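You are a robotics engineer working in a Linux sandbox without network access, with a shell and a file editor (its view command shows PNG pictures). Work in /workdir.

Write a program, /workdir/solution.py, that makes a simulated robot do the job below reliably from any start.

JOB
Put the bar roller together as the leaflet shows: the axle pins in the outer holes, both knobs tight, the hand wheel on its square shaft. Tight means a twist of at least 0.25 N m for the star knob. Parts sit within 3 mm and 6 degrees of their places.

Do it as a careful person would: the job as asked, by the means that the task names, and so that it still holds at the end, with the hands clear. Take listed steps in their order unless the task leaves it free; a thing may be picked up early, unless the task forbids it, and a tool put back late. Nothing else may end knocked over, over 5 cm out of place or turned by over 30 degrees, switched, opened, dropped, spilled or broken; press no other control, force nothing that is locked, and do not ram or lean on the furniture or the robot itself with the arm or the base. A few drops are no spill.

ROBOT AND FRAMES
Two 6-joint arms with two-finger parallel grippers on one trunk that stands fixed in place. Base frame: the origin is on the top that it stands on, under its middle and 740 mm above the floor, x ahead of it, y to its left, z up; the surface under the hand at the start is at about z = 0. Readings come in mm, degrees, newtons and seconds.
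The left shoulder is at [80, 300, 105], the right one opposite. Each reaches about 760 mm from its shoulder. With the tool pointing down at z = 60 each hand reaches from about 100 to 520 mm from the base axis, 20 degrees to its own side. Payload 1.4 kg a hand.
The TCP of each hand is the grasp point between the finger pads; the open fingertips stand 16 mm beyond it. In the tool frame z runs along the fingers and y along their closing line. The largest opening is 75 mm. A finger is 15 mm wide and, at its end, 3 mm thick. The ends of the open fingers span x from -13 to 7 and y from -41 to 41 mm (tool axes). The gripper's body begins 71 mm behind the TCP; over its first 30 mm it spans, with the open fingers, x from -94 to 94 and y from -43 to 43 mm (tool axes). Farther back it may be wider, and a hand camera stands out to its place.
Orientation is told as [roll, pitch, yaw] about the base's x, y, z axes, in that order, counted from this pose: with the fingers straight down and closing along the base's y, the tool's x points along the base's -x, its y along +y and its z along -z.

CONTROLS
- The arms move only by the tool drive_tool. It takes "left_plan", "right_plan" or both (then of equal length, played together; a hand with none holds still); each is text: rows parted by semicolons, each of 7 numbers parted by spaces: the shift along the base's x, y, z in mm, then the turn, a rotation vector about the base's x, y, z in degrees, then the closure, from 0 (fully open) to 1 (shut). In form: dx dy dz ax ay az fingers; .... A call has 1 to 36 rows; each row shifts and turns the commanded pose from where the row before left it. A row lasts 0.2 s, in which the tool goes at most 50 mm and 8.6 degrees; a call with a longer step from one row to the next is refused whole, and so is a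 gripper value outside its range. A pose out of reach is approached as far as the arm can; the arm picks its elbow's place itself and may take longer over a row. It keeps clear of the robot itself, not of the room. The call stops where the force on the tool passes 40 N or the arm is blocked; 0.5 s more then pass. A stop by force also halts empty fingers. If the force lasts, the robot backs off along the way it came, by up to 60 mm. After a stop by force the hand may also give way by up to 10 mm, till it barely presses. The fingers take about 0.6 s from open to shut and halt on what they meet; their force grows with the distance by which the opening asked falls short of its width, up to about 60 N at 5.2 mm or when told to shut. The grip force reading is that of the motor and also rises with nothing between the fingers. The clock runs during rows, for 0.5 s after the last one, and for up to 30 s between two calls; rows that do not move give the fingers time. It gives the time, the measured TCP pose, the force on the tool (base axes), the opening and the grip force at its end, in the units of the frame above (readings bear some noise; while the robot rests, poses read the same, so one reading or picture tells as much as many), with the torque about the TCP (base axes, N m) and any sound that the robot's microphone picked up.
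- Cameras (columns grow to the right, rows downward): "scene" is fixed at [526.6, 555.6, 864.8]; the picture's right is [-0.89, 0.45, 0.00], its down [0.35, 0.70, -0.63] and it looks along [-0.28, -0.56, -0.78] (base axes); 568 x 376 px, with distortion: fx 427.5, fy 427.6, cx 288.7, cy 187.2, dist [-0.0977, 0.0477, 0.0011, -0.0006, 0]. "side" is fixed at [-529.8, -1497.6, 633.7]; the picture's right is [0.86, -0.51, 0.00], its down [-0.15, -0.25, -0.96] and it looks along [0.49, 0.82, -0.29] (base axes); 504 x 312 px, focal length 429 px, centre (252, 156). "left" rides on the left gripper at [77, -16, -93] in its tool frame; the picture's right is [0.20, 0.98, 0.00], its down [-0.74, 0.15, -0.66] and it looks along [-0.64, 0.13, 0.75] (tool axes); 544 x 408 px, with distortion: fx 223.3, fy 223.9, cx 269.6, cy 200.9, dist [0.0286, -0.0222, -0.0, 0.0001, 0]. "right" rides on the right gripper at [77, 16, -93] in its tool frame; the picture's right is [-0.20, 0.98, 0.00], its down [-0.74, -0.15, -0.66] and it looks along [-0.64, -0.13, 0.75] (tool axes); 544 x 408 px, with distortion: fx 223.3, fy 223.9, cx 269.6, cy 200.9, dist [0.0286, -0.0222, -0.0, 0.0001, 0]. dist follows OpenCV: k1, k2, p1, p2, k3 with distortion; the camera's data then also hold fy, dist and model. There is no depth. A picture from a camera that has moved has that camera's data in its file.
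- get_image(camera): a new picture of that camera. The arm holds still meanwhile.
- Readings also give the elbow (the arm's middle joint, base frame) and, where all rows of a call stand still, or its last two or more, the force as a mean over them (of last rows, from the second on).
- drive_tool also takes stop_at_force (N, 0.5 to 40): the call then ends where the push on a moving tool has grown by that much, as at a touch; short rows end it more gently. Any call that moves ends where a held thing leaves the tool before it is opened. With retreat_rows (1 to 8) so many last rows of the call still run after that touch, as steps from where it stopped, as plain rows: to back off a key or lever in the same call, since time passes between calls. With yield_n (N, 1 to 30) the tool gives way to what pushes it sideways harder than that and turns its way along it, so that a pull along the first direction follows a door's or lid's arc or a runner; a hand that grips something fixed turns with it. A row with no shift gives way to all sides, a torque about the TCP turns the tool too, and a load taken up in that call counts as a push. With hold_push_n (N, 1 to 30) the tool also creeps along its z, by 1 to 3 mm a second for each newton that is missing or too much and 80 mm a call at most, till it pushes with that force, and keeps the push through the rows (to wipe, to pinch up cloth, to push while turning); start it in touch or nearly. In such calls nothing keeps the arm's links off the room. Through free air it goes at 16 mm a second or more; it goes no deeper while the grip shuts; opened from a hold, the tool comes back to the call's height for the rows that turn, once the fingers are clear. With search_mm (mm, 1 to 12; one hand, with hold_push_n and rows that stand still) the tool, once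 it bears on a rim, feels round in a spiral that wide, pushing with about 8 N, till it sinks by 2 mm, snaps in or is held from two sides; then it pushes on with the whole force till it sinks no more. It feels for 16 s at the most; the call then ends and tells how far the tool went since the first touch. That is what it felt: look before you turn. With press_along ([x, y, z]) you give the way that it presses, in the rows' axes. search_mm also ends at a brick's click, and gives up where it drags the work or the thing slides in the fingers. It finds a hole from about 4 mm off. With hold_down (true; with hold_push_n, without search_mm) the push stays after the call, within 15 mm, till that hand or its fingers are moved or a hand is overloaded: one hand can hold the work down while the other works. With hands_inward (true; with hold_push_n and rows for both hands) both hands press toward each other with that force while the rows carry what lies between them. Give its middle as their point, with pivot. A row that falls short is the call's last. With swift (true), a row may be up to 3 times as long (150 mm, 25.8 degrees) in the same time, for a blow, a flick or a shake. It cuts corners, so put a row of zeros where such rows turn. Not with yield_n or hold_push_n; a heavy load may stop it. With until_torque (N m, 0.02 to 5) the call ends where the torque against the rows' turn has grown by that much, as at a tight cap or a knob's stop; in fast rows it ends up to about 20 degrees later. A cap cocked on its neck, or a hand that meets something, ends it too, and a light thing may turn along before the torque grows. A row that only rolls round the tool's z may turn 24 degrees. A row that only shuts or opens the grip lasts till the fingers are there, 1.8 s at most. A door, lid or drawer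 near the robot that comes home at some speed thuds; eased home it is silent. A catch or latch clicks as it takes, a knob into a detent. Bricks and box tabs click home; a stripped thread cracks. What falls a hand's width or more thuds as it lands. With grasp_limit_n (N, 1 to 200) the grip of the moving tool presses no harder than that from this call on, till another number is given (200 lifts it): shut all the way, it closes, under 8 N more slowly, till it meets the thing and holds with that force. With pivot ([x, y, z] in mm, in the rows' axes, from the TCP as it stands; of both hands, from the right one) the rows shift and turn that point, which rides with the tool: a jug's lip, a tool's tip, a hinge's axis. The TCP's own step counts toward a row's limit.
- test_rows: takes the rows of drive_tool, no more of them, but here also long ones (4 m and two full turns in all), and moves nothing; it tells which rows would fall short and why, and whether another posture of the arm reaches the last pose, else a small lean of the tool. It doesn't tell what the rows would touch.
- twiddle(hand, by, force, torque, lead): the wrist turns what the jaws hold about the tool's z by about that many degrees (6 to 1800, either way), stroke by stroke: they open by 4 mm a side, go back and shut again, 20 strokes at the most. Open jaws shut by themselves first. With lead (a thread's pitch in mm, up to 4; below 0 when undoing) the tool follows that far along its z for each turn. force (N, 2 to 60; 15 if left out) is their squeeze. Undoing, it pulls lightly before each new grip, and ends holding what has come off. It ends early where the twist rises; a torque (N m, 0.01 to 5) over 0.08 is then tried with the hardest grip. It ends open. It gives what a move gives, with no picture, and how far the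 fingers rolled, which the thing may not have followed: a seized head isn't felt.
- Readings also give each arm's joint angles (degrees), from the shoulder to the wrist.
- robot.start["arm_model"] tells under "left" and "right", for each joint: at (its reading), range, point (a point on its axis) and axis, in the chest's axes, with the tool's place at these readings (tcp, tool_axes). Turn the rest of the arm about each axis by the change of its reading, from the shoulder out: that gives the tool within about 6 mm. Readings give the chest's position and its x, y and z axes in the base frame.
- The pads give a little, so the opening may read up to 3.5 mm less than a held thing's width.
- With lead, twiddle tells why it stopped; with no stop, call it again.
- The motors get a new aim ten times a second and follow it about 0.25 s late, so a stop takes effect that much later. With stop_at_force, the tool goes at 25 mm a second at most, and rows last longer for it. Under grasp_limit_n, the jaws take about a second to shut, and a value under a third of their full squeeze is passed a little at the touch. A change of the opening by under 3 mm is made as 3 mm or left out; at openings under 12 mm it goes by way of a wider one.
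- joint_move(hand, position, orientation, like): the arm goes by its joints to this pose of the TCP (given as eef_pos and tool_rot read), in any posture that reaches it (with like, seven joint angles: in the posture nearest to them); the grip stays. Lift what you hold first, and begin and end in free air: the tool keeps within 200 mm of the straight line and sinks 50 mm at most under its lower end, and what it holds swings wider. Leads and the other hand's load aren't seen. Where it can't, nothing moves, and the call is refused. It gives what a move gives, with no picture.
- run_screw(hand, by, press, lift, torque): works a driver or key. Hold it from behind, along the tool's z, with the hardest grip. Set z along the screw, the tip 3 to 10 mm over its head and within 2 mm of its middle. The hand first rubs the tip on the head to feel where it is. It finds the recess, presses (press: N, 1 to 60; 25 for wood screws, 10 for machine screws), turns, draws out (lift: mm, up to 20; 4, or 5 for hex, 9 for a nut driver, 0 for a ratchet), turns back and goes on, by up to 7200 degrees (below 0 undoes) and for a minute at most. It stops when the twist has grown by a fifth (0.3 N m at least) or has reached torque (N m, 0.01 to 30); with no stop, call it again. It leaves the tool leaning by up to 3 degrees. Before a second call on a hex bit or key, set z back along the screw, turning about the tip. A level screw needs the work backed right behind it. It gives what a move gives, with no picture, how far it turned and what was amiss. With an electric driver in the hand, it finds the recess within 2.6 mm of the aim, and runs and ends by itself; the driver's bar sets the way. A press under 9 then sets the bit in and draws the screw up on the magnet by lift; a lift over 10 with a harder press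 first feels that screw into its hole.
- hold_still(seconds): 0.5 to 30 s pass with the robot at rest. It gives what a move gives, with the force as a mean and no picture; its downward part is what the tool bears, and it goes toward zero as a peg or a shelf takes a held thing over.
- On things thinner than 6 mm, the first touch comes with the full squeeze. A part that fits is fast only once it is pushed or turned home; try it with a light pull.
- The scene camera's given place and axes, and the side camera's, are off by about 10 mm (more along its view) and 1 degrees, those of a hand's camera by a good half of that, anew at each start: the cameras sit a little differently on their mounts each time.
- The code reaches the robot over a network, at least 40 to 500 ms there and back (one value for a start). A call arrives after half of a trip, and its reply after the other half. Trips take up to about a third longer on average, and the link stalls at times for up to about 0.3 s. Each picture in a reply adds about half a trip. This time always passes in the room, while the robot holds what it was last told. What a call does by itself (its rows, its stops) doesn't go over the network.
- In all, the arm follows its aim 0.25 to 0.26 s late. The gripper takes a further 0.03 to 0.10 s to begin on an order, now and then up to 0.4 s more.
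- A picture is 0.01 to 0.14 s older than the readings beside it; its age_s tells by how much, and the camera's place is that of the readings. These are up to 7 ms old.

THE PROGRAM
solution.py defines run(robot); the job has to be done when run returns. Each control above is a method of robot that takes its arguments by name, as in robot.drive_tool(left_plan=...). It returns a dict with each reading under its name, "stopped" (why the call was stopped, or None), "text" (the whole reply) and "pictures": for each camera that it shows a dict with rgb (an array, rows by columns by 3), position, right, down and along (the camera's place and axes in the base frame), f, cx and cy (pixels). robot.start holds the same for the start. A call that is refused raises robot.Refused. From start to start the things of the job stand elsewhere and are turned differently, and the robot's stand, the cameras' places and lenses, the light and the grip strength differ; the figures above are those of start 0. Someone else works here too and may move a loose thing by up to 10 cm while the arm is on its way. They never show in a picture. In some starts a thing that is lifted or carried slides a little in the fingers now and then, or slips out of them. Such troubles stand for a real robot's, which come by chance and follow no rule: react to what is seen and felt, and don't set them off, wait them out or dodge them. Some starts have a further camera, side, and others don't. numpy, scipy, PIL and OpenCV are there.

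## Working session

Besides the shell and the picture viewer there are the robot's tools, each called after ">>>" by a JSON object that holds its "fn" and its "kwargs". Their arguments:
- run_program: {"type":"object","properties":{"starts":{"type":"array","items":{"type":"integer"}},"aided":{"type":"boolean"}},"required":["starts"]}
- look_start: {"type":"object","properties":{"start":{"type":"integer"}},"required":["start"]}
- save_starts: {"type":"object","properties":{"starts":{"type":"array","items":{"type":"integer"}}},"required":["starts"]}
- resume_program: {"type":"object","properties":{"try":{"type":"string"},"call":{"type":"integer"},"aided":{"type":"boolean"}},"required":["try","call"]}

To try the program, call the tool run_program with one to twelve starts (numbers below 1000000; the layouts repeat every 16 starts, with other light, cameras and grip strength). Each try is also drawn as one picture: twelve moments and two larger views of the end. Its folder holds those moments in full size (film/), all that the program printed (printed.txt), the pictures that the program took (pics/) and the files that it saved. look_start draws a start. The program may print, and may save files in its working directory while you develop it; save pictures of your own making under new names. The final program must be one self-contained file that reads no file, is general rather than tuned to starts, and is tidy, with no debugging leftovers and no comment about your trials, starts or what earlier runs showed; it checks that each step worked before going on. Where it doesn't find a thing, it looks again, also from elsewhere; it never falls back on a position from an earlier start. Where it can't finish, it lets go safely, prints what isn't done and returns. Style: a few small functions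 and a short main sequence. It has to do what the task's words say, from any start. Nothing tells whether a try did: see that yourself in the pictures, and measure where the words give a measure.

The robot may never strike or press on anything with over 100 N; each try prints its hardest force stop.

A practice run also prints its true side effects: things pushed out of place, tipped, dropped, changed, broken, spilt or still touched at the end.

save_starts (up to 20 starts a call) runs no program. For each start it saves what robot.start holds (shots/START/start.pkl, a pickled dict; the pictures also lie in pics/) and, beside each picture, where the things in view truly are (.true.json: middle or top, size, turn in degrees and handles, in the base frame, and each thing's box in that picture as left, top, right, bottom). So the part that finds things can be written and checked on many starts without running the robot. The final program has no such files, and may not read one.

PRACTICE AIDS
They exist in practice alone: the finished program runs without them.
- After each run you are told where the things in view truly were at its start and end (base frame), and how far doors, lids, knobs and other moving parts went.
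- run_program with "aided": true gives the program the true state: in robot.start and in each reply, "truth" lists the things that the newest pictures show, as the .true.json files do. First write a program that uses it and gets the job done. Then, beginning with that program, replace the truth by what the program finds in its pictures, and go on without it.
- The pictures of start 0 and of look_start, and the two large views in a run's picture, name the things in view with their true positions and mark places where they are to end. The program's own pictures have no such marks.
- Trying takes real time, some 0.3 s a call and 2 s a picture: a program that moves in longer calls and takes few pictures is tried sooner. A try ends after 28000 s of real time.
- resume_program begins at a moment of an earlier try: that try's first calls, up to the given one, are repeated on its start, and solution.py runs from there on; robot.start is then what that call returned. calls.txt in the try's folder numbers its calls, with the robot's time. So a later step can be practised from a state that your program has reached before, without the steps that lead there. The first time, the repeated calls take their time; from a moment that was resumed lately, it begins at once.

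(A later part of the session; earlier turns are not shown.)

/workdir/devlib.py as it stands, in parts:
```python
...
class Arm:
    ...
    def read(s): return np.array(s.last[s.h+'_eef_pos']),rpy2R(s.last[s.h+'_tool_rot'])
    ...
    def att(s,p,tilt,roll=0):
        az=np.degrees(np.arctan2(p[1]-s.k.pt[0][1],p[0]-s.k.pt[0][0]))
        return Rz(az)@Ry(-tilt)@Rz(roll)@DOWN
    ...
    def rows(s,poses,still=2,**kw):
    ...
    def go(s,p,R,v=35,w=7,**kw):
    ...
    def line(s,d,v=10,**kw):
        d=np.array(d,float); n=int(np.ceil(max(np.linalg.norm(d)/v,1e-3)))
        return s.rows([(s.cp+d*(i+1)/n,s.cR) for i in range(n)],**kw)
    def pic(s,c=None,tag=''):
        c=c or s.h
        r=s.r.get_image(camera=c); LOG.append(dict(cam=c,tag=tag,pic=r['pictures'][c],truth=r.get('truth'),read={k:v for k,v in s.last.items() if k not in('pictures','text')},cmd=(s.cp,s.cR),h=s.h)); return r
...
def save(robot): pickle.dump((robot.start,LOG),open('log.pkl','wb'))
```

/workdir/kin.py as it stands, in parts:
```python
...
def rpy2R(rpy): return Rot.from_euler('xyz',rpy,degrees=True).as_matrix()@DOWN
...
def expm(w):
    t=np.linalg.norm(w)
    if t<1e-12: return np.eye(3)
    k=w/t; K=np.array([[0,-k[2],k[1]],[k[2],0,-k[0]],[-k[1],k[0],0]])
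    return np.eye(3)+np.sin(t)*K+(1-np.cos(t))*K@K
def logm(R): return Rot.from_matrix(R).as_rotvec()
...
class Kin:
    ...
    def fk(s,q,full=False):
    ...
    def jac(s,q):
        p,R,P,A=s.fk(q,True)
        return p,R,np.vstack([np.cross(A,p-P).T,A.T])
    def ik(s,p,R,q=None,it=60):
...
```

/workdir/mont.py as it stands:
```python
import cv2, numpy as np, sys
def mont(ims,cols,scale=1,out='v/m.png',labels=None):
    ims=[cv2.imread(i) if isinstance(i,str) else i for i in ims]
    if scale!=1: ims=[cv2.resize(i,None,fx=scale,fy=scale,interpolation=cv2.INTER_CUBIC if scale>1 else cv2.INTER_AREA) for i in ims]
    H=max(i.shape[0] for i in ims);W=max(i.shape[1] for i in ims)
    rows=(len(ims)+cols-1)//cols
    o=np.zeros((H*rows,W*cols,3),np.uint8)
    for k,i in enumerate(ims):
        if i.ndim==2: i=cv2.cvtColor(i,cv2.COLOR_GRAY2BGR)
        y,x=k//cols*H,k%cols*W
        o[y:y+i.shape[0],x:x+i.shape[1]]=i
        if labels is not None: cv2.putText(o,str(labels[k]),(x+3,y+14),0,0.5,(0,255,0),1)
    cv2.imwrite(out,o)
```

View /workdir/v/m.png

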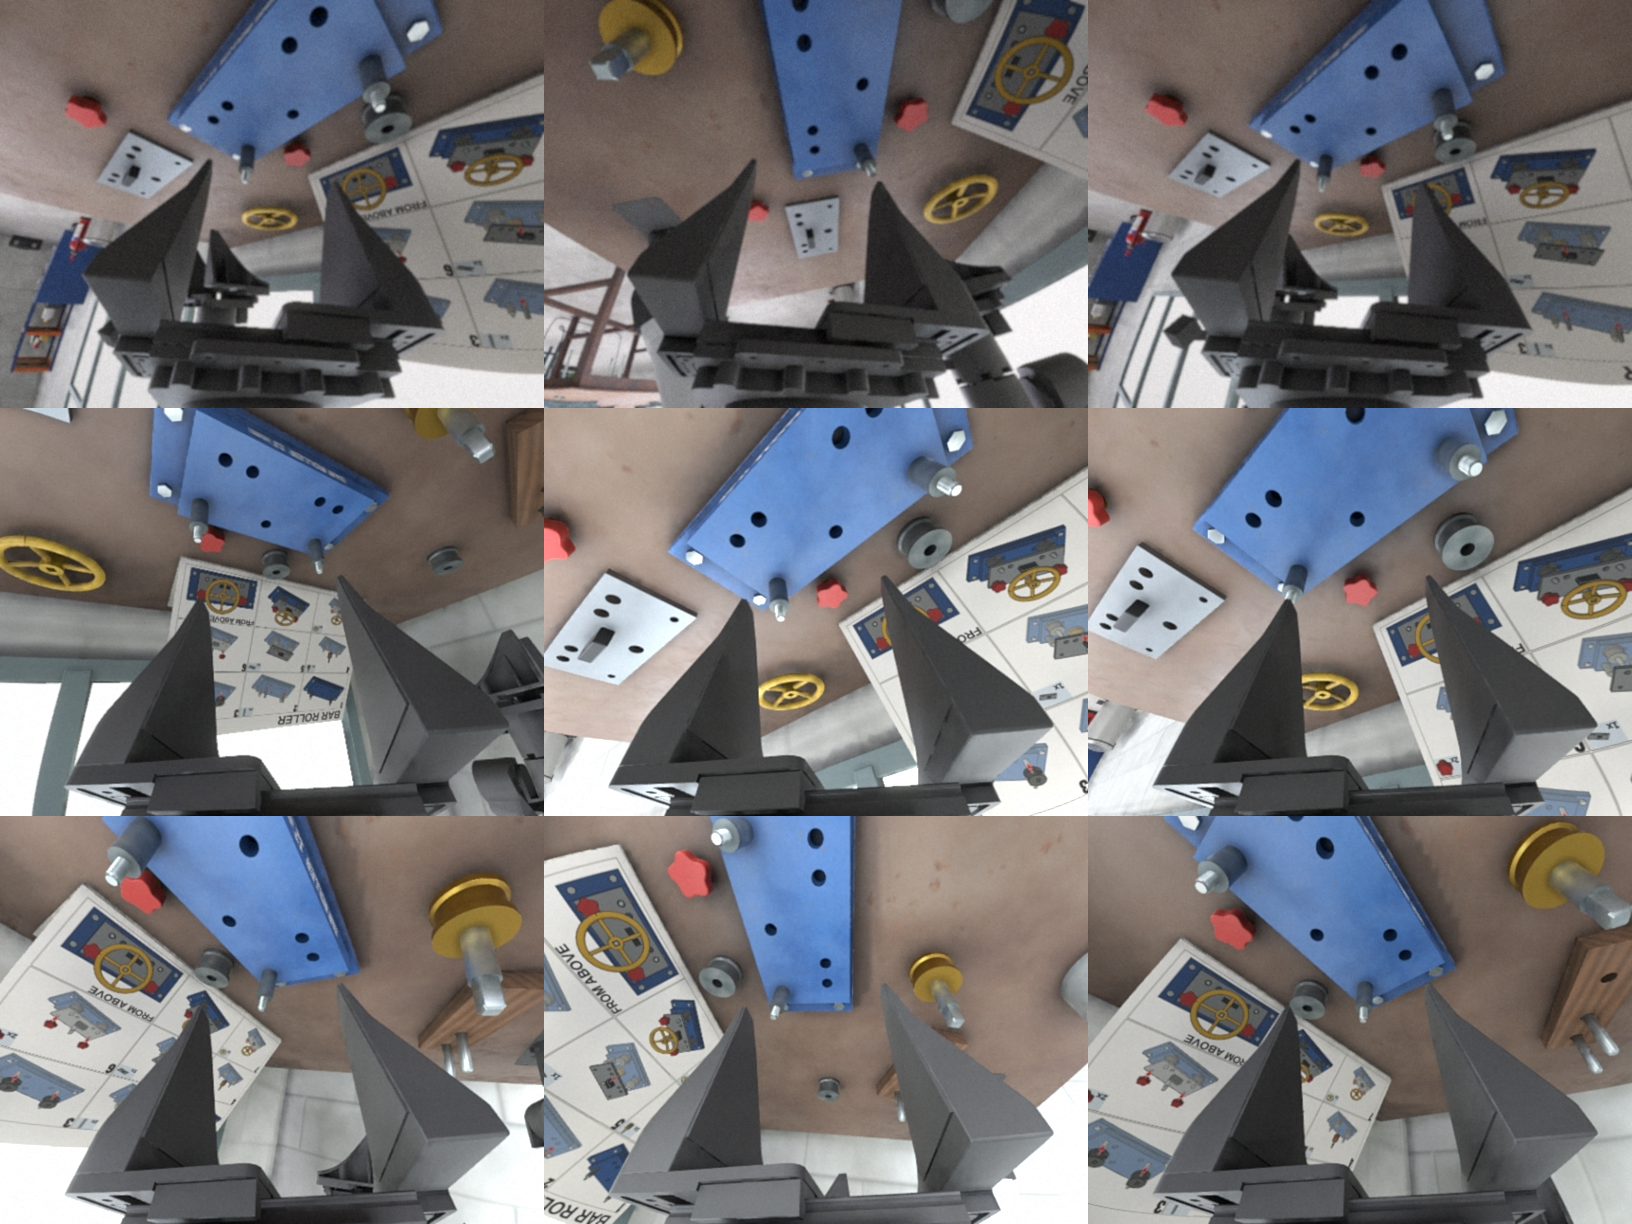

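```bash
cd /workdir && cat > cam.py <<'EOF'
import numpy as np, cv2
from kin import *
class Cam:
    def __init__(s,pic):
        s.rgb=pic['rgb']; s.K=np.array([[pic['f'],0,pic['cx']],[0,pic.get('fy',pic['f']),pic['cy']],[0,0,1.]])
        s.dist=np.array(pic.get('dist',np.zeros(5)),float)
        u,_,v=np.linalg.svd(np.array([pic['right'],pic['down'],pic['along']]).T); s.R=u@v; s.p=np.array(pic['position'],float)
    def projc(s,X):
        z=np.maximum(X[...,2],1e-3); x=X[...,0]/z; y=X[...,1]/z; r2=np.minimum(x*x+y*y,3.0); k1,k2,p1,p2,k3=s.dist
        g=1+r2*(k1+r2*(k2+r2*k3))
        return np.stack([s.K[0,0]*(x*g+2*p1*x*y+p2*(r2+2*x*x))+s.K[0,2],s.K[1,1]*(y*g+p1*(r2+2*y*y)+2*p2*x*y)+s.K[1,2]],-1)
    def proj(s,X,R=None,p=None):
        R=s.R if R is None else R; p=s.p if p is None else p
        return s.projc((np.asarray(X,float)-p)@R)
    def rays(s,uv):
        n=cv2.undistortPointsIter(np.asarray(uv,float).reshape(-1,1,2),s.K,s.dist,None,None,(3,30,1e-6)).reshape(-1,2)
        return np.c_[n,np.ones(len(n))]
    def hit(s,uv,z):
        d=s.rays(uv)@s.R.T
        return s.p+d*((z-s.p[2])/d[:,2])[:,None]
def rectify(c,x0,x1,y0,y1,z,res):
    xs=np.arange(x1,x0,-res); ys=np.arange(y1,y0,-res)
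    X=np.stack([*np.meshgrid(xs,ys,indexing='ij'),np.full((len(xs),len(ys)),z)],-1)
    uv=c.proj(X).astype(np.float32)
    return cv2.remap(c.rgb,uv[...,0],uv[...,1],cv2.INTER_CUBIC)
EOF
python3 -c "
from cam import *
from mont import *
import pickle
s,L=pickle.load(open('runs/004_start0/log.pkl','rb'))
ims=[]
for i in (0,1,2,3,4,5,22,25,29,31,37,42):
    c=Cam(L[i]['pic']); im=rectify(c,260,440,-230,70,25,0.6)[:,:,::-1].copy()
    for x in range(260,440,20): cv2.line(im,(0,int((440-x)/.6)),(8,int((440-x)/.6)),(0,255,255))
    ims.append(im)
mont(ims,3)
"
```

```text
(no output)
```

View /workdir/v/m.png

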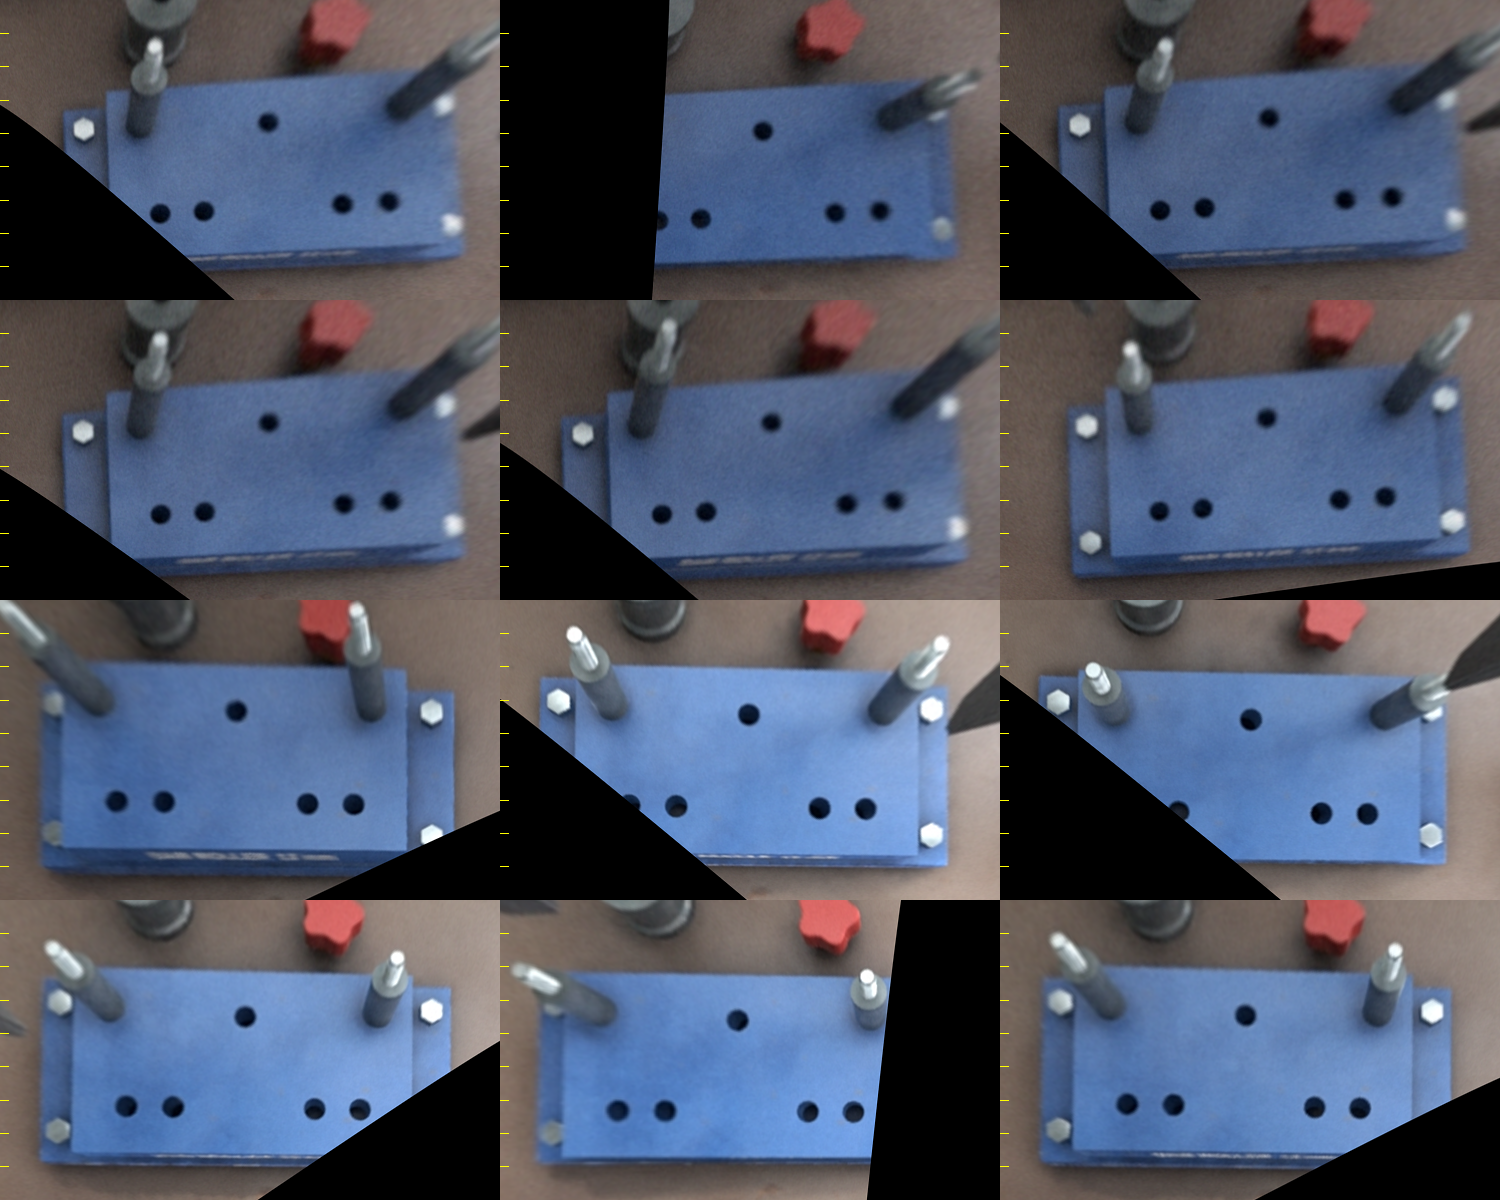

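```bash
cd /workdir && cat > edge.py <<'EOF'
import numpy as np, cv2
from cam import *
from scipy.ndimage import gaussian_filter1d
# kinds: 0 any edge, 1 dark inside, 2 blue inside, 3 bright inside
def ring(x,y,z,r,kind,step=3.0,n=None):
    n=n or max(16,int(2*np.pi*r/step)); a=(np.arange(n)+.5)*2*np.pi/n; c,s,o=np.cos(a),np.sin(a),0*a
    return np.c_[x+r*c,y+r*s,z+o,-s,c,o,-c,-s,o,kind+o]
def seg(a,b,inside,kind,step=4.0,n=None):
    a,b=np.array(a,float),np.array(b,float); L=np.linalg.norm(b-a); n=n or max(2,int(L/step)); t=((np.arange(n)+.5)/n)[:,None]; o=np.ones((n,1))
    return np.c_[a+t*(b-a),o*(b-a)/L,o*inside,o*kind]
def sides(x,y,r,z0,z1,eye,kind,step=3.0,n=None):
    d=eye[:2]-(x,y); D=np.hypot(*d); out=[]
    for sg in (1,-1):
        a=np.arctan2(d[1],d[0])+sg*np.arccos(min(1,r/D)); c,s=np.cos(a),np.sin(a)
        out.append(seg([x+r*c,y+r*s,z0],[x+r*c,y+r*s,z1],[-c,-s,0],kind,step,n))
    return np.vstack(out)
def rect(x0,x1,y0,y1,z,kind,step=4.0,n=(None,None)):
    return np.vstack([seg([x0,y0,z],[x1,y0,z],[0,1,0],kind,step,n[0]),seg([x0,y1,z],[x1,y1,z],[0,-1,0],kind,step,n[0]),seg([x0,y0,z],[x0,y1,z],[1,0,0],kind,step,n[1]),seg([x1,y0,z],[x1,y1,z],[-1,0,0],kind,step,n[1])])
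def hidden(P,eye,cyls=(),boxes=(),shrink=0.25):
    D=eye-P; out=np.zeros(len(P),bool); D=np.where(np.abs(D)<1e-9,1e-9,D)
    def slab(k,lo,hi):
        a=(lo+shrink-P[:,k])/D[:,k]; b=(hi-shrink-P[:,k])/D[:,k]; return np.minimum(a,b),np.maximum(a,b)
    for x,y,r,z0,z1 in cyls:
        o=P[:,:2]-(x,y); A=(D[:,:2]**2).sum(1); Bq=(o*D[:,:2]).sum(1); disc=Bq**2-A*((o**2).sum(1)-(r-shrink)**2); sq=np.sqrt(np.maximum(disc,0))
        a,b=slab(2,z0,z1); out|=(disc>0)&(np.maximum(np.maximum(a,(-Bq-sq)/A),0)<np.minimum(np.minimum(b,(-Bq+sq)/A),1))
    for bx in boxes:
        S=[slab(k,bx[2*k],bx[2*k+1]) for k in range(3)]
        out|=np.maximum(np.max([s[0] for s in S],0),0)<np.minimum(np.min([s[1] for s in S],0),1)
    return out
def feats(rgb):
    f=cv2.GaussianBlur(rgb.astype(np.float32),(0,0),0.6); return f
def measure(c,img,E,R,p,rng,mask=None):
    """E in part frame; R,p camera in part frame. returns idx, uv of edge, normal, strength"""
    uv=c.proj(E[:,:3],R,p); t=c.proj(E[:,:3]+0.1*E[:,3:6],R,p)-uv; t/=np.linalg.norm(t,axis=1)[:,None]+1e-12
    n=np.c_[t[:,1],-t[:,0]]; n*=-np.sign(((c.proj(E[:,:3]+0.1*E[:,6:9],R,p)-uv)*n).sum(1))[:,None]
    H,W=img.shape[:2]
    ok=(uv[:,0]>4)&(uv[:,0]<W-5)&(uv[:,1]>4)&(uv[:,1]<H-5)&(((E[:,:3]-p)@R)[:,2]>20)
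    if mask is not None: ok[ok]&=~mask[uv[ok,1].astype(int),uv[ok,0].astype(int)]
    i=np.nonzero(ok)[0]
    if len(i)==0: return i,uv[i],n[i],np.zeros(0)
    uv,n,t=uv[i],n[i],t[i]; s=np.arange(-rng-3,rng+3.01,0.5); prof=0
    for k in (-1,0,1):
        q=(uv[:,None]+s[None,:,None]*n[:,None]+k*t[:,None]).astype(np.float32)
        prof=prof+cv2.remap(img,q[...,0],q[...,1],cv2.INTER_LINEAR,borderMode=cv2.BORDER_REPLICATE)/3
    g=gaussian_filter1d(prof,1.2,axis=1,order=1,mode='nearest')*2
    kind=E[i,9][:,None]; lum=g.mean(2)
    r=np.where(kind==1,lum,np.where(kind==3,-lum,np.where(kind==2,g[...,0]-g[...,2],np.linalg.norm(g,axis=2)/1.7)))
    pk=(r[:,1:-1]>r[:,:-2])&(r[:,1:-1]>=r[:,2:])&(np.abs(s[1:-1])<=rng)
    sc=np.where(pk,r[:,1:-1]*np.exp(-0.5*(s[1:-1]/(0.7*rng))**2),-1); j=sc.argmax(1)+1; a=np.arange(len(i))
    y0,y1,y2=r[a,j-1],r[a,j],r[a,j+1]; off=s[j]+0.25*(y0-y2)/np.minimum(y0-2*y1+y2,-1e-6)
    good=(sc.max(1)>0)&(y1>2.5)
    return i[good],(uv+off[:,None]*n)[good],n[good],y1[good]
def refine(c,img,model,R,p,ranges=(8,5,3,2,2),mask=None):
    for rng in ranges:
        E,vis=model(p); E=E[vis]; i,uv,n,st=measure(c,img,E,R,p,rng,mask); P=E[i,:3]
        for _ in range(4):
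            r=((c.proj(P,R,p)-uv)*n).sum(1); Jm=[]
            for k in range(6):
                d=np.zeros(6); d[k]=1e-3
                Jm.append((((c.proj(P,expm(d[3:]/100)@R,p+d[:3])-uv)*n).sum(1)-r)/1e-3)
            Jm=np.array(Jm).T; w=np.minimum(st/10,1)/(1+(r/(0.2*rng))**2)
            d=-np.linalg.solve(Jm.T@(w[:,None]*Jm)+0.01*np.eye(6),Jm.T@(w*r)); R=expm(d[3:]/100)@R; p=p+d[:3]
    return R,p,(E,i,uv,n,st,r)
def draw(c,E,R,p,uv=None,scale=3,crop=True,im=None):
    im=cv2.resize(c.rgb[:,:,::-1],None,fx=scale,fy=scale,interpolation=cv2.INTER_CUBIC) if im is None else im
    q=c.proj(E[:,:3],R,p)
    for u in q:
        if np.abs(u).max()<2000: cv2.circle(im,tuple(np.int32((u+.5)*scale-.5)),1,(0,255,0),-1)
    if uv is not None:
        for u in uv: cv2.circle(im,tuple(np.int32((u+.5)*scale-.5)),0,(0,0,255),-1)
    if crop:
        lo=np.clip(q.min(0)*scale-25,0,None).astype(int); hi=(q.max(0)*scale+25).astype(int); im=im[lo[1]:hi[1],lo[0]:hi[0]]
    return im
EOF
cat > ba0.py <<'EOF'
from edge import *
from mont import *
import pickle
from scipy.optimize import least_squares
from scipy.sparse import lil_matrix
np.set_printoptions(precision=2,suppress=True,linewidth=170)
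s,L=pickle.load(open('runs/004_start0/log.pkl','rb'))
# base frame: x across (towards the posts), y along; top at z=0 here; pin holes at x=0
G=dict(ho=70,hi=42,dx=54,hr=6.5,dr=6.5,x0=-28,x1=78,ty=102,fy=122,fz=-16,bz=-24,px=55,py=79,pr=9,pz=32,sr=4.5,sz=52,bx0=-12,bx1=60,by=110,bh=-11,br=6)
def model(g,eye):
    E=[ring(0,y,0,g['hr'],1,n=16) for y in (g['ho'],-g['ho'],g['hi'],-g['hi'])]+[ring(g['dx'],0,0,g['dr'],1,n=16)]
    E.append(rect(g['x0'],g['x1'],-g['ty'],g['ty'],0,0,n=(20,40)))
    E.append(rect(g['x0'],g['x1'],-g['fy'],g['fy'],g['bz'],2,n=(20,40)))
    for y in(1,-1):
        E+=[seg([g['x0'],y*g['fy'],g['fz']],[g['x1'],y*g['fy'],g['fz']],[0,-y,0],0,n=20)]
        E+=[sides(g['px'],y*g['py'],g['pr'],2,g['pz']-2,eye,0,n=8),ring(g['px'],y*g['py'],g['pz'],g['pr'],0,n=16),ring(g['px'],y*g['py'],0,g['pr'],0,n=16),ring(g['px'],y*g['py'],g['sz'],g['sr']-.5,0,n=16),sides(g['px'],y*g['py'],g['sr'],g['pz']+2,g['sz']-2,eye,0,n=6)]
        E+=[ring(x,y*g['by'],g['bh'],g['br'],3,n=12) for x in (g['bx0'],g['bx1'])]
    E=np.vstack(E)
    cyls=[(g['px'],y*g['py'],g['pr'],0,g['pz']) for y in(1,-1)]+[(g['px'],y*g['py'],g['sr'],0,g['sz']-1) for y in(1,-1)]
    boxes=[(g['x0'],g['x1'],-g['ty'],g['ty'],g['bz'],0),(g['x0'],g['x1'],-g['fy'],g['fy'],g['bz'],g['fz'])]
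    return E,~hidden(E[:,:3],eye,cyls,boxes)
def fmask(c):
    g=cv2.GaussianBlur(c.rgb,(0,0),2).astype(int); m=(np.abs(g[...,2]-g[...,0])<14)&(g.max(2)<150); m[:150]=0
    m=cv2.morphologyEx(m.astype(np.uint8),cv2.MORPH_OPEN,np.ones((5,5))); return cv2.dilate(m,np.ones((11,11)))>0
def holes(c):
    g=cv2.GaussianBlur(c.rgb,(0,0),1).astype(np.float32); blue=((g[...,2]-g[...,0])>0.25*g[...,2]+5).astype(np.uint8)
    lum=g.mean(2); bg=cv2.morphologyEx(lum,cv2.MORPH_CLOSE,cv2.getStructuringElement(2,(41,41)))
    n,lab,st,ce=cv2.connectedComponentsWithStats((lum<0.5*bg).astype(np.uint8)); out=[]
    for k in range(1,n):
        if 15<st[k,4]<900:
            m=(lab==k).astype(np.uint8); rim=(cv2.dilate(m,np.ones((9,9)))>0)&~(cv2.dilate(m,np.ones((5,5)))>0)
            if blue[rim].mean()>0.93: out.append(ce[k])
    return np.array(out)
if __name__=='__main__':
  C=[];poses=[]
  for l in L:
    c=Cam(l['pic']); hs=holes(c)
    o,yaw=(np.array([315,-95,25.]),2.8) if l['h']=='left' else (np.array([317,-74,25.]),-0.5)
    Q=expm(np.array([0,0,np.radians(yaw)])); R,p=Q.T@c.R,Q.T@(c.p-o)
    M=np.array([[0,70,0],[0,-70,0],[0,42,0],[0,-42,0],[54,0,0.]])
    c.R,c.p=R,p; X=c.hit(hs,0); D=np.linalg.norm(X[:,None]-M[None],axis=2); j=D.argmin(1); ok=D.min(1)<12
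    if ok.sum()<3: print('skip'); continue
    f=lambda d:np.r_[(c.proj(M[j[ok]],expm(d[3:]/100)@R,p+d[:3])-hs[ok]).ravel(),d*0.1]
    d=least_squares(f,np.zeros(6)).x
    C.append((l,c,feats(c.rgb),fmask(c))); poses.append((expm(d[3:]/100)@R,p+d[:3]))
  keys=[k for k in G if k!='ho']
  for it,rng in enumerate((7,5,4,3,2,2)):
    obs=[]
    for k,(l,c,img,m) in enumerate(C):
        R,p=poses[k]; E,vis=model(G,p); idx=np.nonzero(vis)[0]; i,uv,n,st=measure(c,img,E[vis],R,p,rng,m); obs.append((idx[i],uv,n,st))
    for gn in range(4):
        N=len(keys); H=np.zeros((N+6*len(C),)*2); b=np.zeros(len(H)); rs=[]
        for k,(l,c,img,m) in enumerate(C):
            R,p=poses[k]; i,uv,n,st=obs[k]; P=model(G,p)[0][i,:3]; res=lambda P,R,p:((c.proj(P,R,p)-uv)*n).sum(1); r=res(P,R,p)
            Jm=[(res(model({**G,key:G[key]+.01},p)[0][i,:3],R,p)-r)/.01 for key in keys]+[(res(P,expm(d[3:]/100)@R,p+d[:3])-r)/.01 for d in np.eye(6)*.01]
            Jm=np.array(Jm).T; w=np.minimum(st/10,1)/(1+(r/(0.2*rng))**2); ix=np.r_[:N,N+6*k:N+6*k+6]
            H[np.ix_(ix,ix)]+=Jm.T@(w[:,None]*Jm); b[ix]+=Jm.T@(w*r); rs.append(r)
        d=-np.linalg.solve(H+0.01*np.eye(len(H)),b)
        for a,key in enumerate(keys): G[key]+=d[a]
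        for k in range(len(C)): e=d[N+6*k:N+6*k+6]; poses[k]=(expm(e[3:]/100)@poses[k][0],poses[k][1]+e[:3])
    print(rng,np.median(np.abs(np.concatenate(rs))),{k:round(float(v),2) for k,v in G.items()})
  pickle.dump((G,[(l['h'],l['read'],{k:v for k,v in l['pic'].items() if k!='rgb'},ps) for (l,_,_,_),ps in zip(C,poses)]),open('ba0.pkl','wb'))
  ims=[]
  for k in (0,25):
    c=C[k][1];E,vis=model(G,poses[k][1]); ims.append(draw(c,E[vis],*poses[k],obs[k][1],scale=3))
  mont(ims,2)
EOF
time python3 ba0.py
```

```text
7 0.38448900253007273 {'ho': 70.0, 'hi': 42.48, 'dx': 55.42, 'hr': 6.14, 'dr': 5.93, 'x0': -28.07, 'x1': 83.5, 'ty': 101.96, 'fy': 124.81, 'fz': -22.08, 'bz': -38.24, 'px': 59.22, 'py': 80.55, 'pr': 9.05, 'pz': 33.86, 'sr': 3.85, 'sz': 50.32, 'bx0': -12.36, 'bx1': 68.24, 'by': 116.38, 'bh': -11.67, 'br': 5.53}
5 0.27244149338150053 {'ho': 70.0, 'hi': 42.45, 'dx': 55.53, 'hr': 6.17, 'dr': 5.95, 'x0': -27.89, 'x1': 83.72, 'ty': 101.99, 'fy': 125.48, 'fz': -25.88, 'bz': -40.04, 'px': 59.43, 'py': 80.67, 'pr': 9.24, 'pz': 33.9, 'sr': 3.94, 'sz': 50.48, 'bx0': -12.37, 'bx1': 68.66, 'by': 117.86, 'bh': -12.08, 'br': 7.06}
4 0.24025875654226048 {'ho': 70.0, 'hi': 42.44, 'dx': 55.46, 'hr': 6.17, 'dr': 5.95, 'x0': -27.78, 'x1': 83.58, 'ty': 102.0, 'fy': 125.47, 'fz': -27.64, 'bz': -40.97, 'px': 59.42, 'py': 80.69, 'pr': 9.27, 'pz': 33.86, 'sr': 3.92, 'sz': 50.49, 'bx0': -12.47, 'bx1': 68.46, 'by': 117.88, 'bh': -12.03, 'br': 7.13}
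3 0.21463675430372386 {'ho': 70.0, 'hi': 42.44, 'dx': 55.37, 'hr': 6.18, 'dr': 5.95, 'x0': -27.71, 'x1': 83.42, 'ty': 101.98, 'fy': 125.18, 'fz': -28.23, 'bz': -41.81, 'px': 59.4, 'py': 80.67, 'pr': 9.27, 'pz': 33.87, 'sr': 3.91, 'sz': 50.51, 'bx0': -12.55, 'bx1': 68.23, 'by': 117.81, 'bh': -11.89, 'br': 7.13}
2 0.19457128987789632 {'ho': 70.0, 'hi': 42.44, 'dx': 55.3, 'hr': 6.19, 'dr': 5.95, 'x0': -27.67, 'x1': 83.29, 'ty': 101.97, 'fy': 125.08, 'fz': -28.63, 'bz': -42.3, 'px': 59.37, 'py': 80.65, 'pr': 9.27, 'pz': 33.85, 'sr': 3.88, 'sz': 50.54, 'bx0': -12.61, 'bx1': 68.09, 'by': 117.78, 'bh': -11.84, 'br': 7.13}
2 0.19290059431157144 {'ho': 70.0, 'hi': 42.44, 'dx': 55.28, 'hr': 6.19, 'dr': 5.95, 'x0': -27.66, 'x1': 83.26, 'ty': 101.97, 'fy': 125.18, 'fz': -29.86, 'bz': -42.44, 'px': 59.36, 'py': 80.65, 'pr': 9.28, 'pz': 33.86, 'sr': 3.86, 'sz': 50.56, 'bx0': -12.63, 'bx1': 68.05, 'by': 117.78, 'bh': -11.83, 'br': 7.12}
real	0m28.560s
user	0m28.564s
sys	0m0.196s
```

View /workdir/v/m.png

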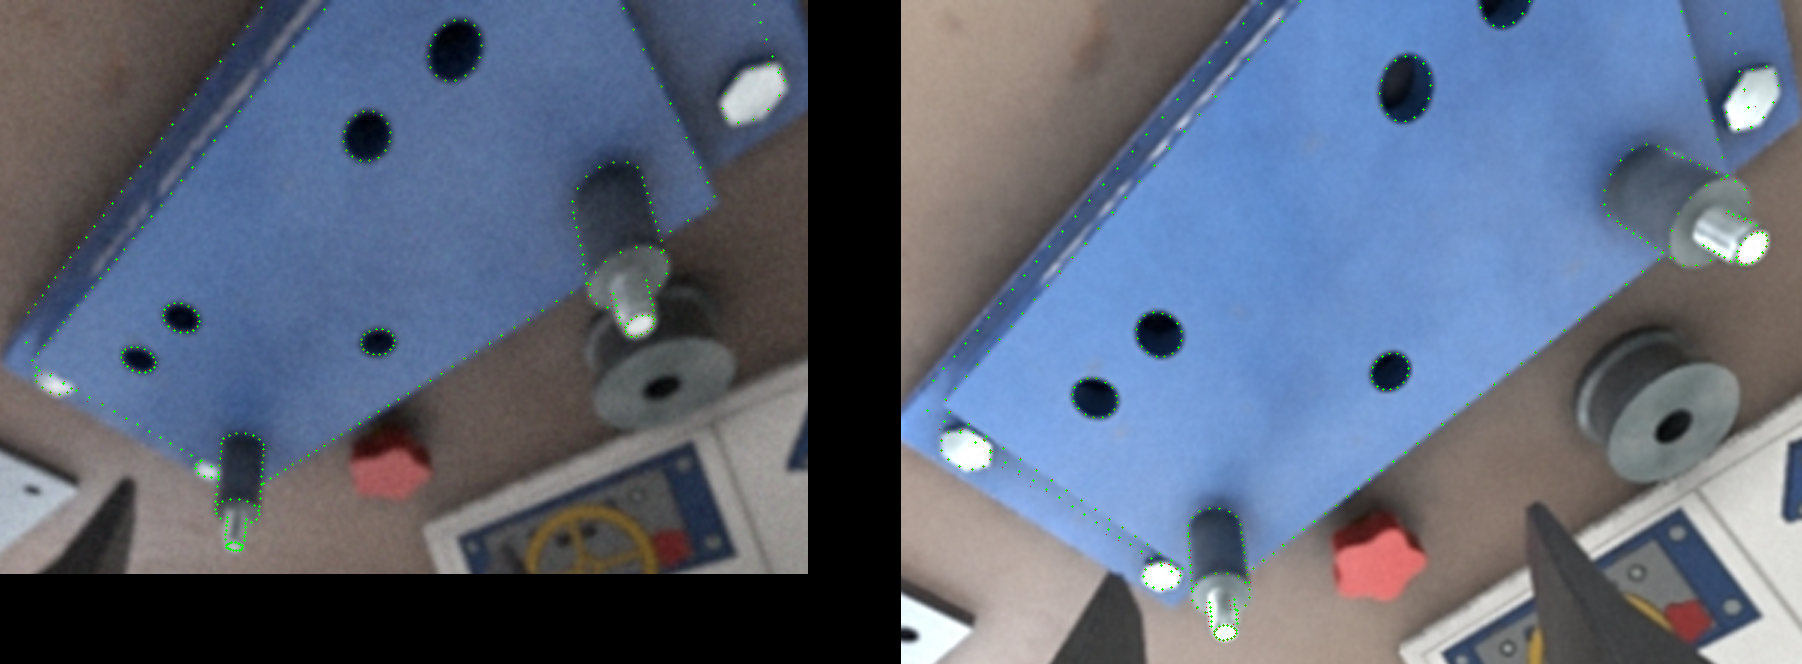

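```bash
cd /workdir && python3 - <<'EOF'
import re
s=open('ba0.py').read()
s=s.replace("G=dict(ho=70,hi=42,dx=54,hr=6.5,dr=6.5,x0=-28,x1=78,ty=102,fy=122,fz=-16,bz=-24,px=55,py=79,pr=9,pz=32,sr=4.5,sz=52,bx0=-12,bx1=60,by=110,bh=-11,br=6)","G=dict(ho=70,hi=42.4,dx=55.3,hr=6.2,dr=6,x0=-27.7,x1=83.2,ty=102,fy=130,fx0=-29,fx1=85,fz=-17,bz=-24,px=59.4,py=80.6,pr=9.2,pz=33.9,sr=3.9,sz=50.5,bx0=-12.6,bx1=68,by=117.8,bh=-11.8,br=7)")
s=s.replace("rect(g['x0'],g['x1'],-g['fy']","rect(g['fx0'],g['fx1'],-g['fy']").replace("seg([g['x0'],y*g['fy'],g['fz']],[g['x1'],y*g['fy'],g['fz']],[0,-y,0],0,n=20)","seg([g['fx0'],y*g['fy'],g['fz']],[g['fx1'],y*g['fy'],g['fz']],[0,-y,0],0,n=20)").replace("(g['x0'],g['x1'],-g['fy'],g['fy'],g['bz'],g['fz'])","(g['fx0'],g['fx1'],-g['fy'],g['fy'],g['bz'],g['fz'])")
open('ba0.py','w').write(s)
EOF
python3 ba0.py | tail -1
cat > kfit.py <<'EOF'
from cam import *
import pickle
from scipy.optimize import least_squares
np.set_printoptions(precision=2,suppress=True,linewidth=170)
s,L=pickle.load(open('runs/004_start0/log.pkl','rb')); G,D=pickle.load(open('ba0.pkl','rb'))
K={h:Kin(s,h) for h in('left','right')}
MOUNT={}
for h in K:
    pic=s['pictures'][h]; c=Cam(pic); p,R=np.array(s[h+'_eef_pos']),rpy2R(s[h+'_tool_rot']); MOUNT[h]=(R.T@c.R,R.T@(c.p-p)); print(h,MOUNT[h][1],logm(MOUNT[h][0]))
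data=[]
for h,rd,pic,(Rb,pb) in D:
    c=Cam({**pic,'rgb':None}); Rt=c.R@MOUNT[h][0].T; pt=c.p-Rt@MOUNT[h][1]
    q,e=K[h].ik(pt,Rt,np.radians(np.array(rd[h+'_joint angles'])[J])); p,R,P,A=K[h].fk(q,True)
    # gravity torque proxy: point masses
    coms=[(P[1]+P[2])/2,(P[2]+P[3])/2,P[4],p-R[:,2]*110]; ms=[1.4,1.0,0.5,0.9]; first=[1,2,3,5]
    tau=np.array([sum(m*9.81e-3*np.cross(cm-P[i],[0,0,-1])@A[i] for cm,m,f in zip(coms,ms,first) if f>=i) for i in range(6)])
    data.append((h,q,tau,Rb,pb))
for i in range(1,len(data)): data[i]+=(np.sign(data[i][1]-data[i-1][1]),)
data[0]+=(np.zeros(6),)
def run(use):
  def res(x,show=False):
    Q=expm(np.array([0,0,np.radians(x[3])])); out=[]
    for h,q,tau,Rb,pb,sg in data:
        a=x[5:29] if h=='left' else x[29:53]
        dq=np.radians(a[:6]+use[0]*a[12:18]*tau+use[1]*a[18:24]*sg)
        p,R=K[h].fk(q+dq); Rc=R@expm(np.radians(a[9:12]))@MOUNT[h][0]; pc=p+R@(MOUNT[h][1]+a[6:9])
        Rm=Q@Rb; pm=x[:3]+Q@pb*x[4]
        # error at a point 150 mm along the view
        v=np.array([0,-50,140.]); out.append(np.r_[(pc+Rc@v-pm-Rm@v)/0.4,np.degrees(logm(Rc@Rm.T))/0.2])
    out=np.array(out)
    if show: return out*np.array([.4,.4,.4,.2,.2,.2])
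    sd=np.tile([2]*6+[5]*3+[1]*3+[.5,.5,.5,1,1,1]+[.5]*6,2)
    return np.r_[out.ravel(),x[5:]/sd]
  x=np.zeros(53); x[:5]=[316,-85,25,1,1]
  r=least_squares(res,x,loss='soft_l1',f_scale=2); x=r.x; o=res(x,True); sd=np.sqrt(np.diag(np.linalg.inv(r.jac.T@r.jac)))
  print('use',use,'base',x[:4],'scale %.4f +- %.4f'%(x[4],sd[4]),sd[:4],'rms',np.sqrt((o**2).mean(0)),'med',np.median(np.abs(o),0))
  for a in (x[5:29],x[29:53]): print('  off',a[:6],'mount',a[6:12],'\n  comp',a[12:18],'lash',a[18:24])
  return o
run((0,0));run((1,0));o=run((1,1))
print(sd if 0 else '', np.c_[o,[d[2] for d in data]][::3])
EOF
python3 kfit.py
```

```text
2 0.1649629012835166 {'ho': 70.0, 'hi': 42.44, 'dx': 55.16, 'hr': 6.18, 'dr': 5.94, 'x0': -27.63, 'x1': 83.03, 'ty': 101.95, 'fy': 132.31, 'fx0': -31.71, 'fx1': 92.4, 'fz': -17.77, 'bz': -28.17, 'px': 59.34, 'py': 80.64, 'pr': 9.29, 'pz': 33.88, 'sr': 3.84, 'sz': 50.6, 'bx0': -12.77, 'bx1': 67.76, 'by': 117.69, 'bh': -11.65, 'br': 7.11}
left [ 76.94 -15.76 -92.01] [-0.6  -0.49  1.3 ]
right [ 76.8   16.08 -93.39] [-0.51 -0.63  1.69]
use (0, 0) base [313.45 -77.47  28.19   0.65] scale 0.9452 +- 0.0028 [0.62 0.62 1.41 0.16] rms [0.62 0.45 0.37 0.1  0.15 0.17] med [0.45 0.34 0.18 0.06 0.1  0.12]
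  off [ 0.41  0.48 -0.21  1.2   1.98 -1.49] mount [ 2.91 -2.8  -8.65 -0.51 -0.04  0.57] 
  comp [ 0. -0.  0. -0. -0. -0.] lash [-0. -0.  0. -0.  0.  0.]
  off [ 1.37 -0.17  0.85 -0.74  1.93  0.12] mount [-2.39  0.63  5.27 -0.26  0.59 -0.05] 
  comp [0. 0. 0. 0. 0. 0.] lash [0. 0. 0. 0. 0. 0.]
use (1, 0) base [314.48 -79.18  25.46   0.42] scale 0.9457 +- 0.0034 [0.81 1.08 1.93 0.18] rms [0.58 0.44 0.36 0.1  0.13 0.16] med [0.41 0.34 0.21 0.07 0.09 0.12]
  off [ 0.43  1.18 -1.62  1.17  2.   -1.67] mount [ 3.51 -2.75 -6.03 -0.4  -0.03  0.6 ] 
  comp [-0.   -0.04  0.17  0.43  0.13  0.8 ] lash [-0.  0. -0.  0.  0. -0.]
  off [ 1.05 -0.6   1.06 -0.76  1.92  0.06] mount [-2.14  0.66  8.85 -0.29  0.67 -0.07] 
  comp [-0.    0.03 -0.03  0.57  0.3   0.65] lash [0. 0. 0. 0. 0. 0.]
use (1, 1) base [315.56 -79.14  26.49   0.41] scale 0.9427 +- 0.0033 [0.81 1.09 1.92 0.17] rms [0.32 0.25 0.27 0.09 0.1  0.11] med [0.22 0.12 0.13 0.05 0.06 0.06]
  off [ 0.34  0.96 -1.27  1.22  2.03 -1.76] mount [ 2.33 -2.53 -6.05 -0.35 -0.07  0.61] 
  comp [-0.   -0.01  0.1   0.36  0.43 -0.18] lash [-0.11 -0.06  0.   -0.01  0.02 -0.06]
  off [ 0.91 -0.28  1.36 -0.93  1.87 -0.04] mount [-2.86  0.59  7.82 -0.26  0.75 -0.09] 
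  comp [ 0.   -0.01 -0.08  0.33  0.53 -0.21] lash [-0.15  0.03  0.03  0.01 -0.06 -0.02]
 [[-0.04 -0.17 -0.36  0.02  0.02 -0.12  0.    8.45  5.09  0.46  0.   -0.  ]
 [-0.32 -0.4  -0.11 -0.03 -0.13 -0.1   0.    8.01  5.09  0.43  0.03 -0.01]
 [ 0.04  0.01 -0.01  0.03 -0.05  0.02  0.    9.27  4.99  0.38  0.01 -0.  ]
 [ 0.22  0.08 -0.12 -0.04  0.08  0.03  0.    8.08  4.84  0.35 -0.06  0.02]
 [ 0.35  0.05  0.1   0.12 -0.02  0.06  0.    7.51  5.05  0.48  0.01 -0.  ]
 [ 0.15  0.05 -0.07 -0.03 -0.07  0.06  0.    7.57  5.1   0.47 -0.1   0.05]
 [ 0.41  0.23 -0.25 -0.01 -0.01 -0.06  0.    8.86  4.61  0.29  0.01 -0.  ]
 [-0.43 -0.09  0.41 -0.12 -0.09  0.02  0.    8.63  5.1   0.42 -0.16  0.07]
 [-0.32 -0.13  0.03  0.03 -0.05  0.    0.    5.55  4.97  0.3   0.   -0.  ]
 [ 0.25 -0.13 -0.42  0.01  0.14  0.11  0.    5.98  4.91  0.27  0.29 -0.07]
 [ 0.15 -0.38  0.05 -0.05  0.11 -0.25  0.    1.81  5.19  0.64  0.01 -0.  ]
 [ 0.17 -0.21 -0.33  0.06  0.01  0.12  0.    6.63  4.68  0.1  -0.04  0.01]
 [-0.09  0.21  0.01  0.12  0.12 -0.03  0.    5.95  4.87  0.24  0.01  0.  ]
 [ 0.65  0.06 -0.14  0.11  0.24 -0.04  0.    3.43  5.27  0.65  0.31 -0.16]
 [ 0.8  -0.49  0.01  0.17 -0.07  0.04  0.    6.85  4.58  0.1   0.01  0.  ]]
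```

```bash
cd /workdir && cat > exp.py <<'EOF'
def view(a,B,tilt,roll,z,ang=16):
    h=a.h
    p=np.array([B[0],B[1],z],float)
    for _ in range(4):
        R=a.att(p,tilt,roll)
        ray=R@np.array([-np.sin(np.radians(ang)),0.1*(1 if h=='left' else -1),np.cos(np.radians(ang))]); cam=R@np.array([77,-16 if h=='left' else 16,-93])
        hit=p+cam+ray*(B[2]-z-cam[2])/ray[2]; p[:2]+=B[:2]-hit[:2]
    return p,R
def run(robot):
    np.set_printoptions(precision=2,suppress=True,linewidth=170)
    T={'left':[('idle',[332,253,15],70),('pins',[195,219,40],110),('block',[182,179,20],140),('drive',[203,-19,50],135)],
       'right':[('cover',[304,-359,5],110),('knob',[217,-253,11],60),('wheel',[577,-326,14],80),('drive',[203,-19,50],135)]}
    for h in ('left','right'):
        a=Arm(robot,h)
        p=np.array([380,420 if h=='left' else -470,60.]); a.go(p+[0,0,60],a.att(p,0)); a.go(p,a.att(p,0))
        for g in (0,0.2,0.4,0.6,0.8,1.0,0):
            a.g=g; a.rows([],still=3); print(h,g,a.last[h+'_opening'],a.last[h+'_finger_force']); a.pic(tag='finger')
        a.go(p+[0,0,80],a.att(p,5))
        for name,B,z in T[h]:
            B=np.array(B,float)
            for tilt,roll,dz,ang in ((0,0,0,12),(0,70,0,16),(0,-70,0,16),(25,0,0,24),(38,0,0,24),(15,40,20,16),(25,-30,20,16)):
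                p,R=view(a,B,tilt,roll,z+dz,ang)
                if not a.ok(p,R): print('no',name,tilt,roll); continue
                if p[0]>480 and p[1]>-230: continue
                if a.cp[2]<140: a.go([*a.cp[:2],145],a.att(a.cp,20) if not a.ok([*a.cp[:2],145],a.cR) else a.cR)
                pu=np.array([*p[:2],max(p[2],145)]); a.go(pu,R if a.ok(pu,R) else a.att(pu,25)); a.go(p,R); a.pic(tag=name)
        p=np.array([300,300 if h=='left' else -300,170.]); a.go(p,a.att(p,10))
    save(robot)
EOF
cat kin.py devlib.py exp.py > solution.py
```

```text
(no output)
```

>>> {"fn": "run_program", "kwargs": {"starts": [0], "aided": true}}

```text
start 0: the program ran to its end; ended at 294 s after 228 calls; force stops 0; side effects: none; picture: runs/005_start0/film.png
truly, at the start (base frame, mm): axle pin middle [202.0, 240.0, 39.0], turned -108.0 degrees; idle roller middle [332.0, 253.0, 15.0], turned -156.0 degrees; axle pin middle [188.0, 198.0, 39.0], turned -108.0 degrees; idle roller middle [451.0, -20.0, 15.0], turned -103.0 degrees; drive roller middle [203.0, -19.0, 51.0], turned 80.0 degrees; cover plate middle [304.0, -359.0, 15.0], turned -91.0 degrees; hand wheel middle [577.0, -326.0, 14.0], turned -169.0 degrees; star knob middle [435.0, -130.0, 11.0], turned 54.0 degrees; star knob middle [217.0, -253.0, 11.0], turned -2.0 degrees; axle block middle [182.0, 179.0, 11.0], turned -108.0 degrees; leaflet middle [601.0, 49.0, 133.0], turned -91.0 degrees
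truly, at the end (base frame, mm): idle roller middle [332.0, 253.0, 15.0], turned -156.0 degrees; axle pin middle [188.0, 198.0, 39.0], turned -108.0 degrees; idle roller middle [451.0, -20.0, 15.0], turned -103.0 degrees; drive roller middle [203.0, -19.0, 51.0], turned 80.0 degrees; cover plate middle [256.0, -381.0, 15.0], turned -91.0 degrees; hand wheel middle [577.0, -326.0, 14.0], turned -169.0 degrees; star knob middle [435.0, -130.0, 11.0], turned 54.0 degrees; star knob middle [217.0, -253.0, 11.0], turned -2.0 degrees; axle block middle [182.0, 179.0, 11.0], turned -108.0 degrees; leaflet middle [601.0, 49.0, 133.0], turned -91.0 degrees
ht 0.6 30.0 0.0
right 0.8 15.0 0.1
right 1.0 0.0 46.5
right 0 75.0 0.1
["right hand out of reach, approached as far as the arm can: row 2 (row 2: the arm would meet the robot's body; short by 12.0 mm and 3.0 degrees)"] None
["right hand out of reach, approached as far as the arm can: row 1 (row 1: the arm would meet the robot's body; short by 17.0 mm and 0.0 degrees)"] None
['right hand out of reach, approached as far as the arm can: row 10 (row 10: joint 4 at its end (1 is at the shoulder); short by 9.0 mm and 5.0 degrees)'] None
['right hand out of reach, approached as far as the arm can: row 6 (row 6: joint 4 at its end (1 is at the shoulder); short by 3.0 mm and 3.0 degrees)'] None
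['right hand out of reach, approached as far as the arm can: row 14 (row 14: joint 4 at its end (1 is at the shoulder); short by 3.0 mm and 7.0 degrees)'] None
["right hand out of reach, approached as far as the arm can: row 3 (row 3: the arm would meet the robot's body; short by 21.0 mm and 0.0 degrees)"] None
["right hand out of reach, approached as far as the arm can: row 2 (row 2: the arm would meet the robot's body; short by 8.0 mm and 0.0 degrees)"] None
['right hand out of reach, approached as far as the arm can: row 8 (row 8: joint 4 at its end (1 is at the shoulder); short by 6.0 mm and 7.0 degrees)'] None
no wheel 0 0
no wheel 0 70
no wheel 0 -70
['right hand out of reach, approached as far as the arm can: row 7 (row 7: joint 4 at its end (1 is at the shoulder); short by 34.0 mm and 2.0 degrees)'] None
no wheel 15 40
no drive 0 0
['right hand out of reach, approached as far as the arm can: row 2 (row 2: joint 4 at its end (1 is at the shoulder); short by 18.0 mm and 5.0 degrees)'] None
['right hand out of reach, approached as far as the arm can: row 3 (row 3: joint 4 at its end (1 is at the shoulder); short by 5.0 mm and 7.0 degrees)'] None
['right hand out of reach, approached as far as the arm can: row 10 (row 10: joint 4 at its end (1 is at the shoulder); short by 4.0 mm and 6.0 degrees)'] None
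['right hand out of reach, approached as far as the arm can: row 1 (row 1: joint 4 at its end (1 is at the shoulder); short by 13.0 mm and 3.0 degrees)'] None
['right hand out of reach, approached as far as the arm can: row 1 (row 1: joint 4 at its end (1 is at the shoulder); short by 5.0 mm and 3.0 degrees)'] None
['right hand out of reach, approached as far as the arm can: row 7 (row 7: joint 4 at its end (1 is at the shoulder); short by 13.0 mm and 2.0 degrees)'] None
```

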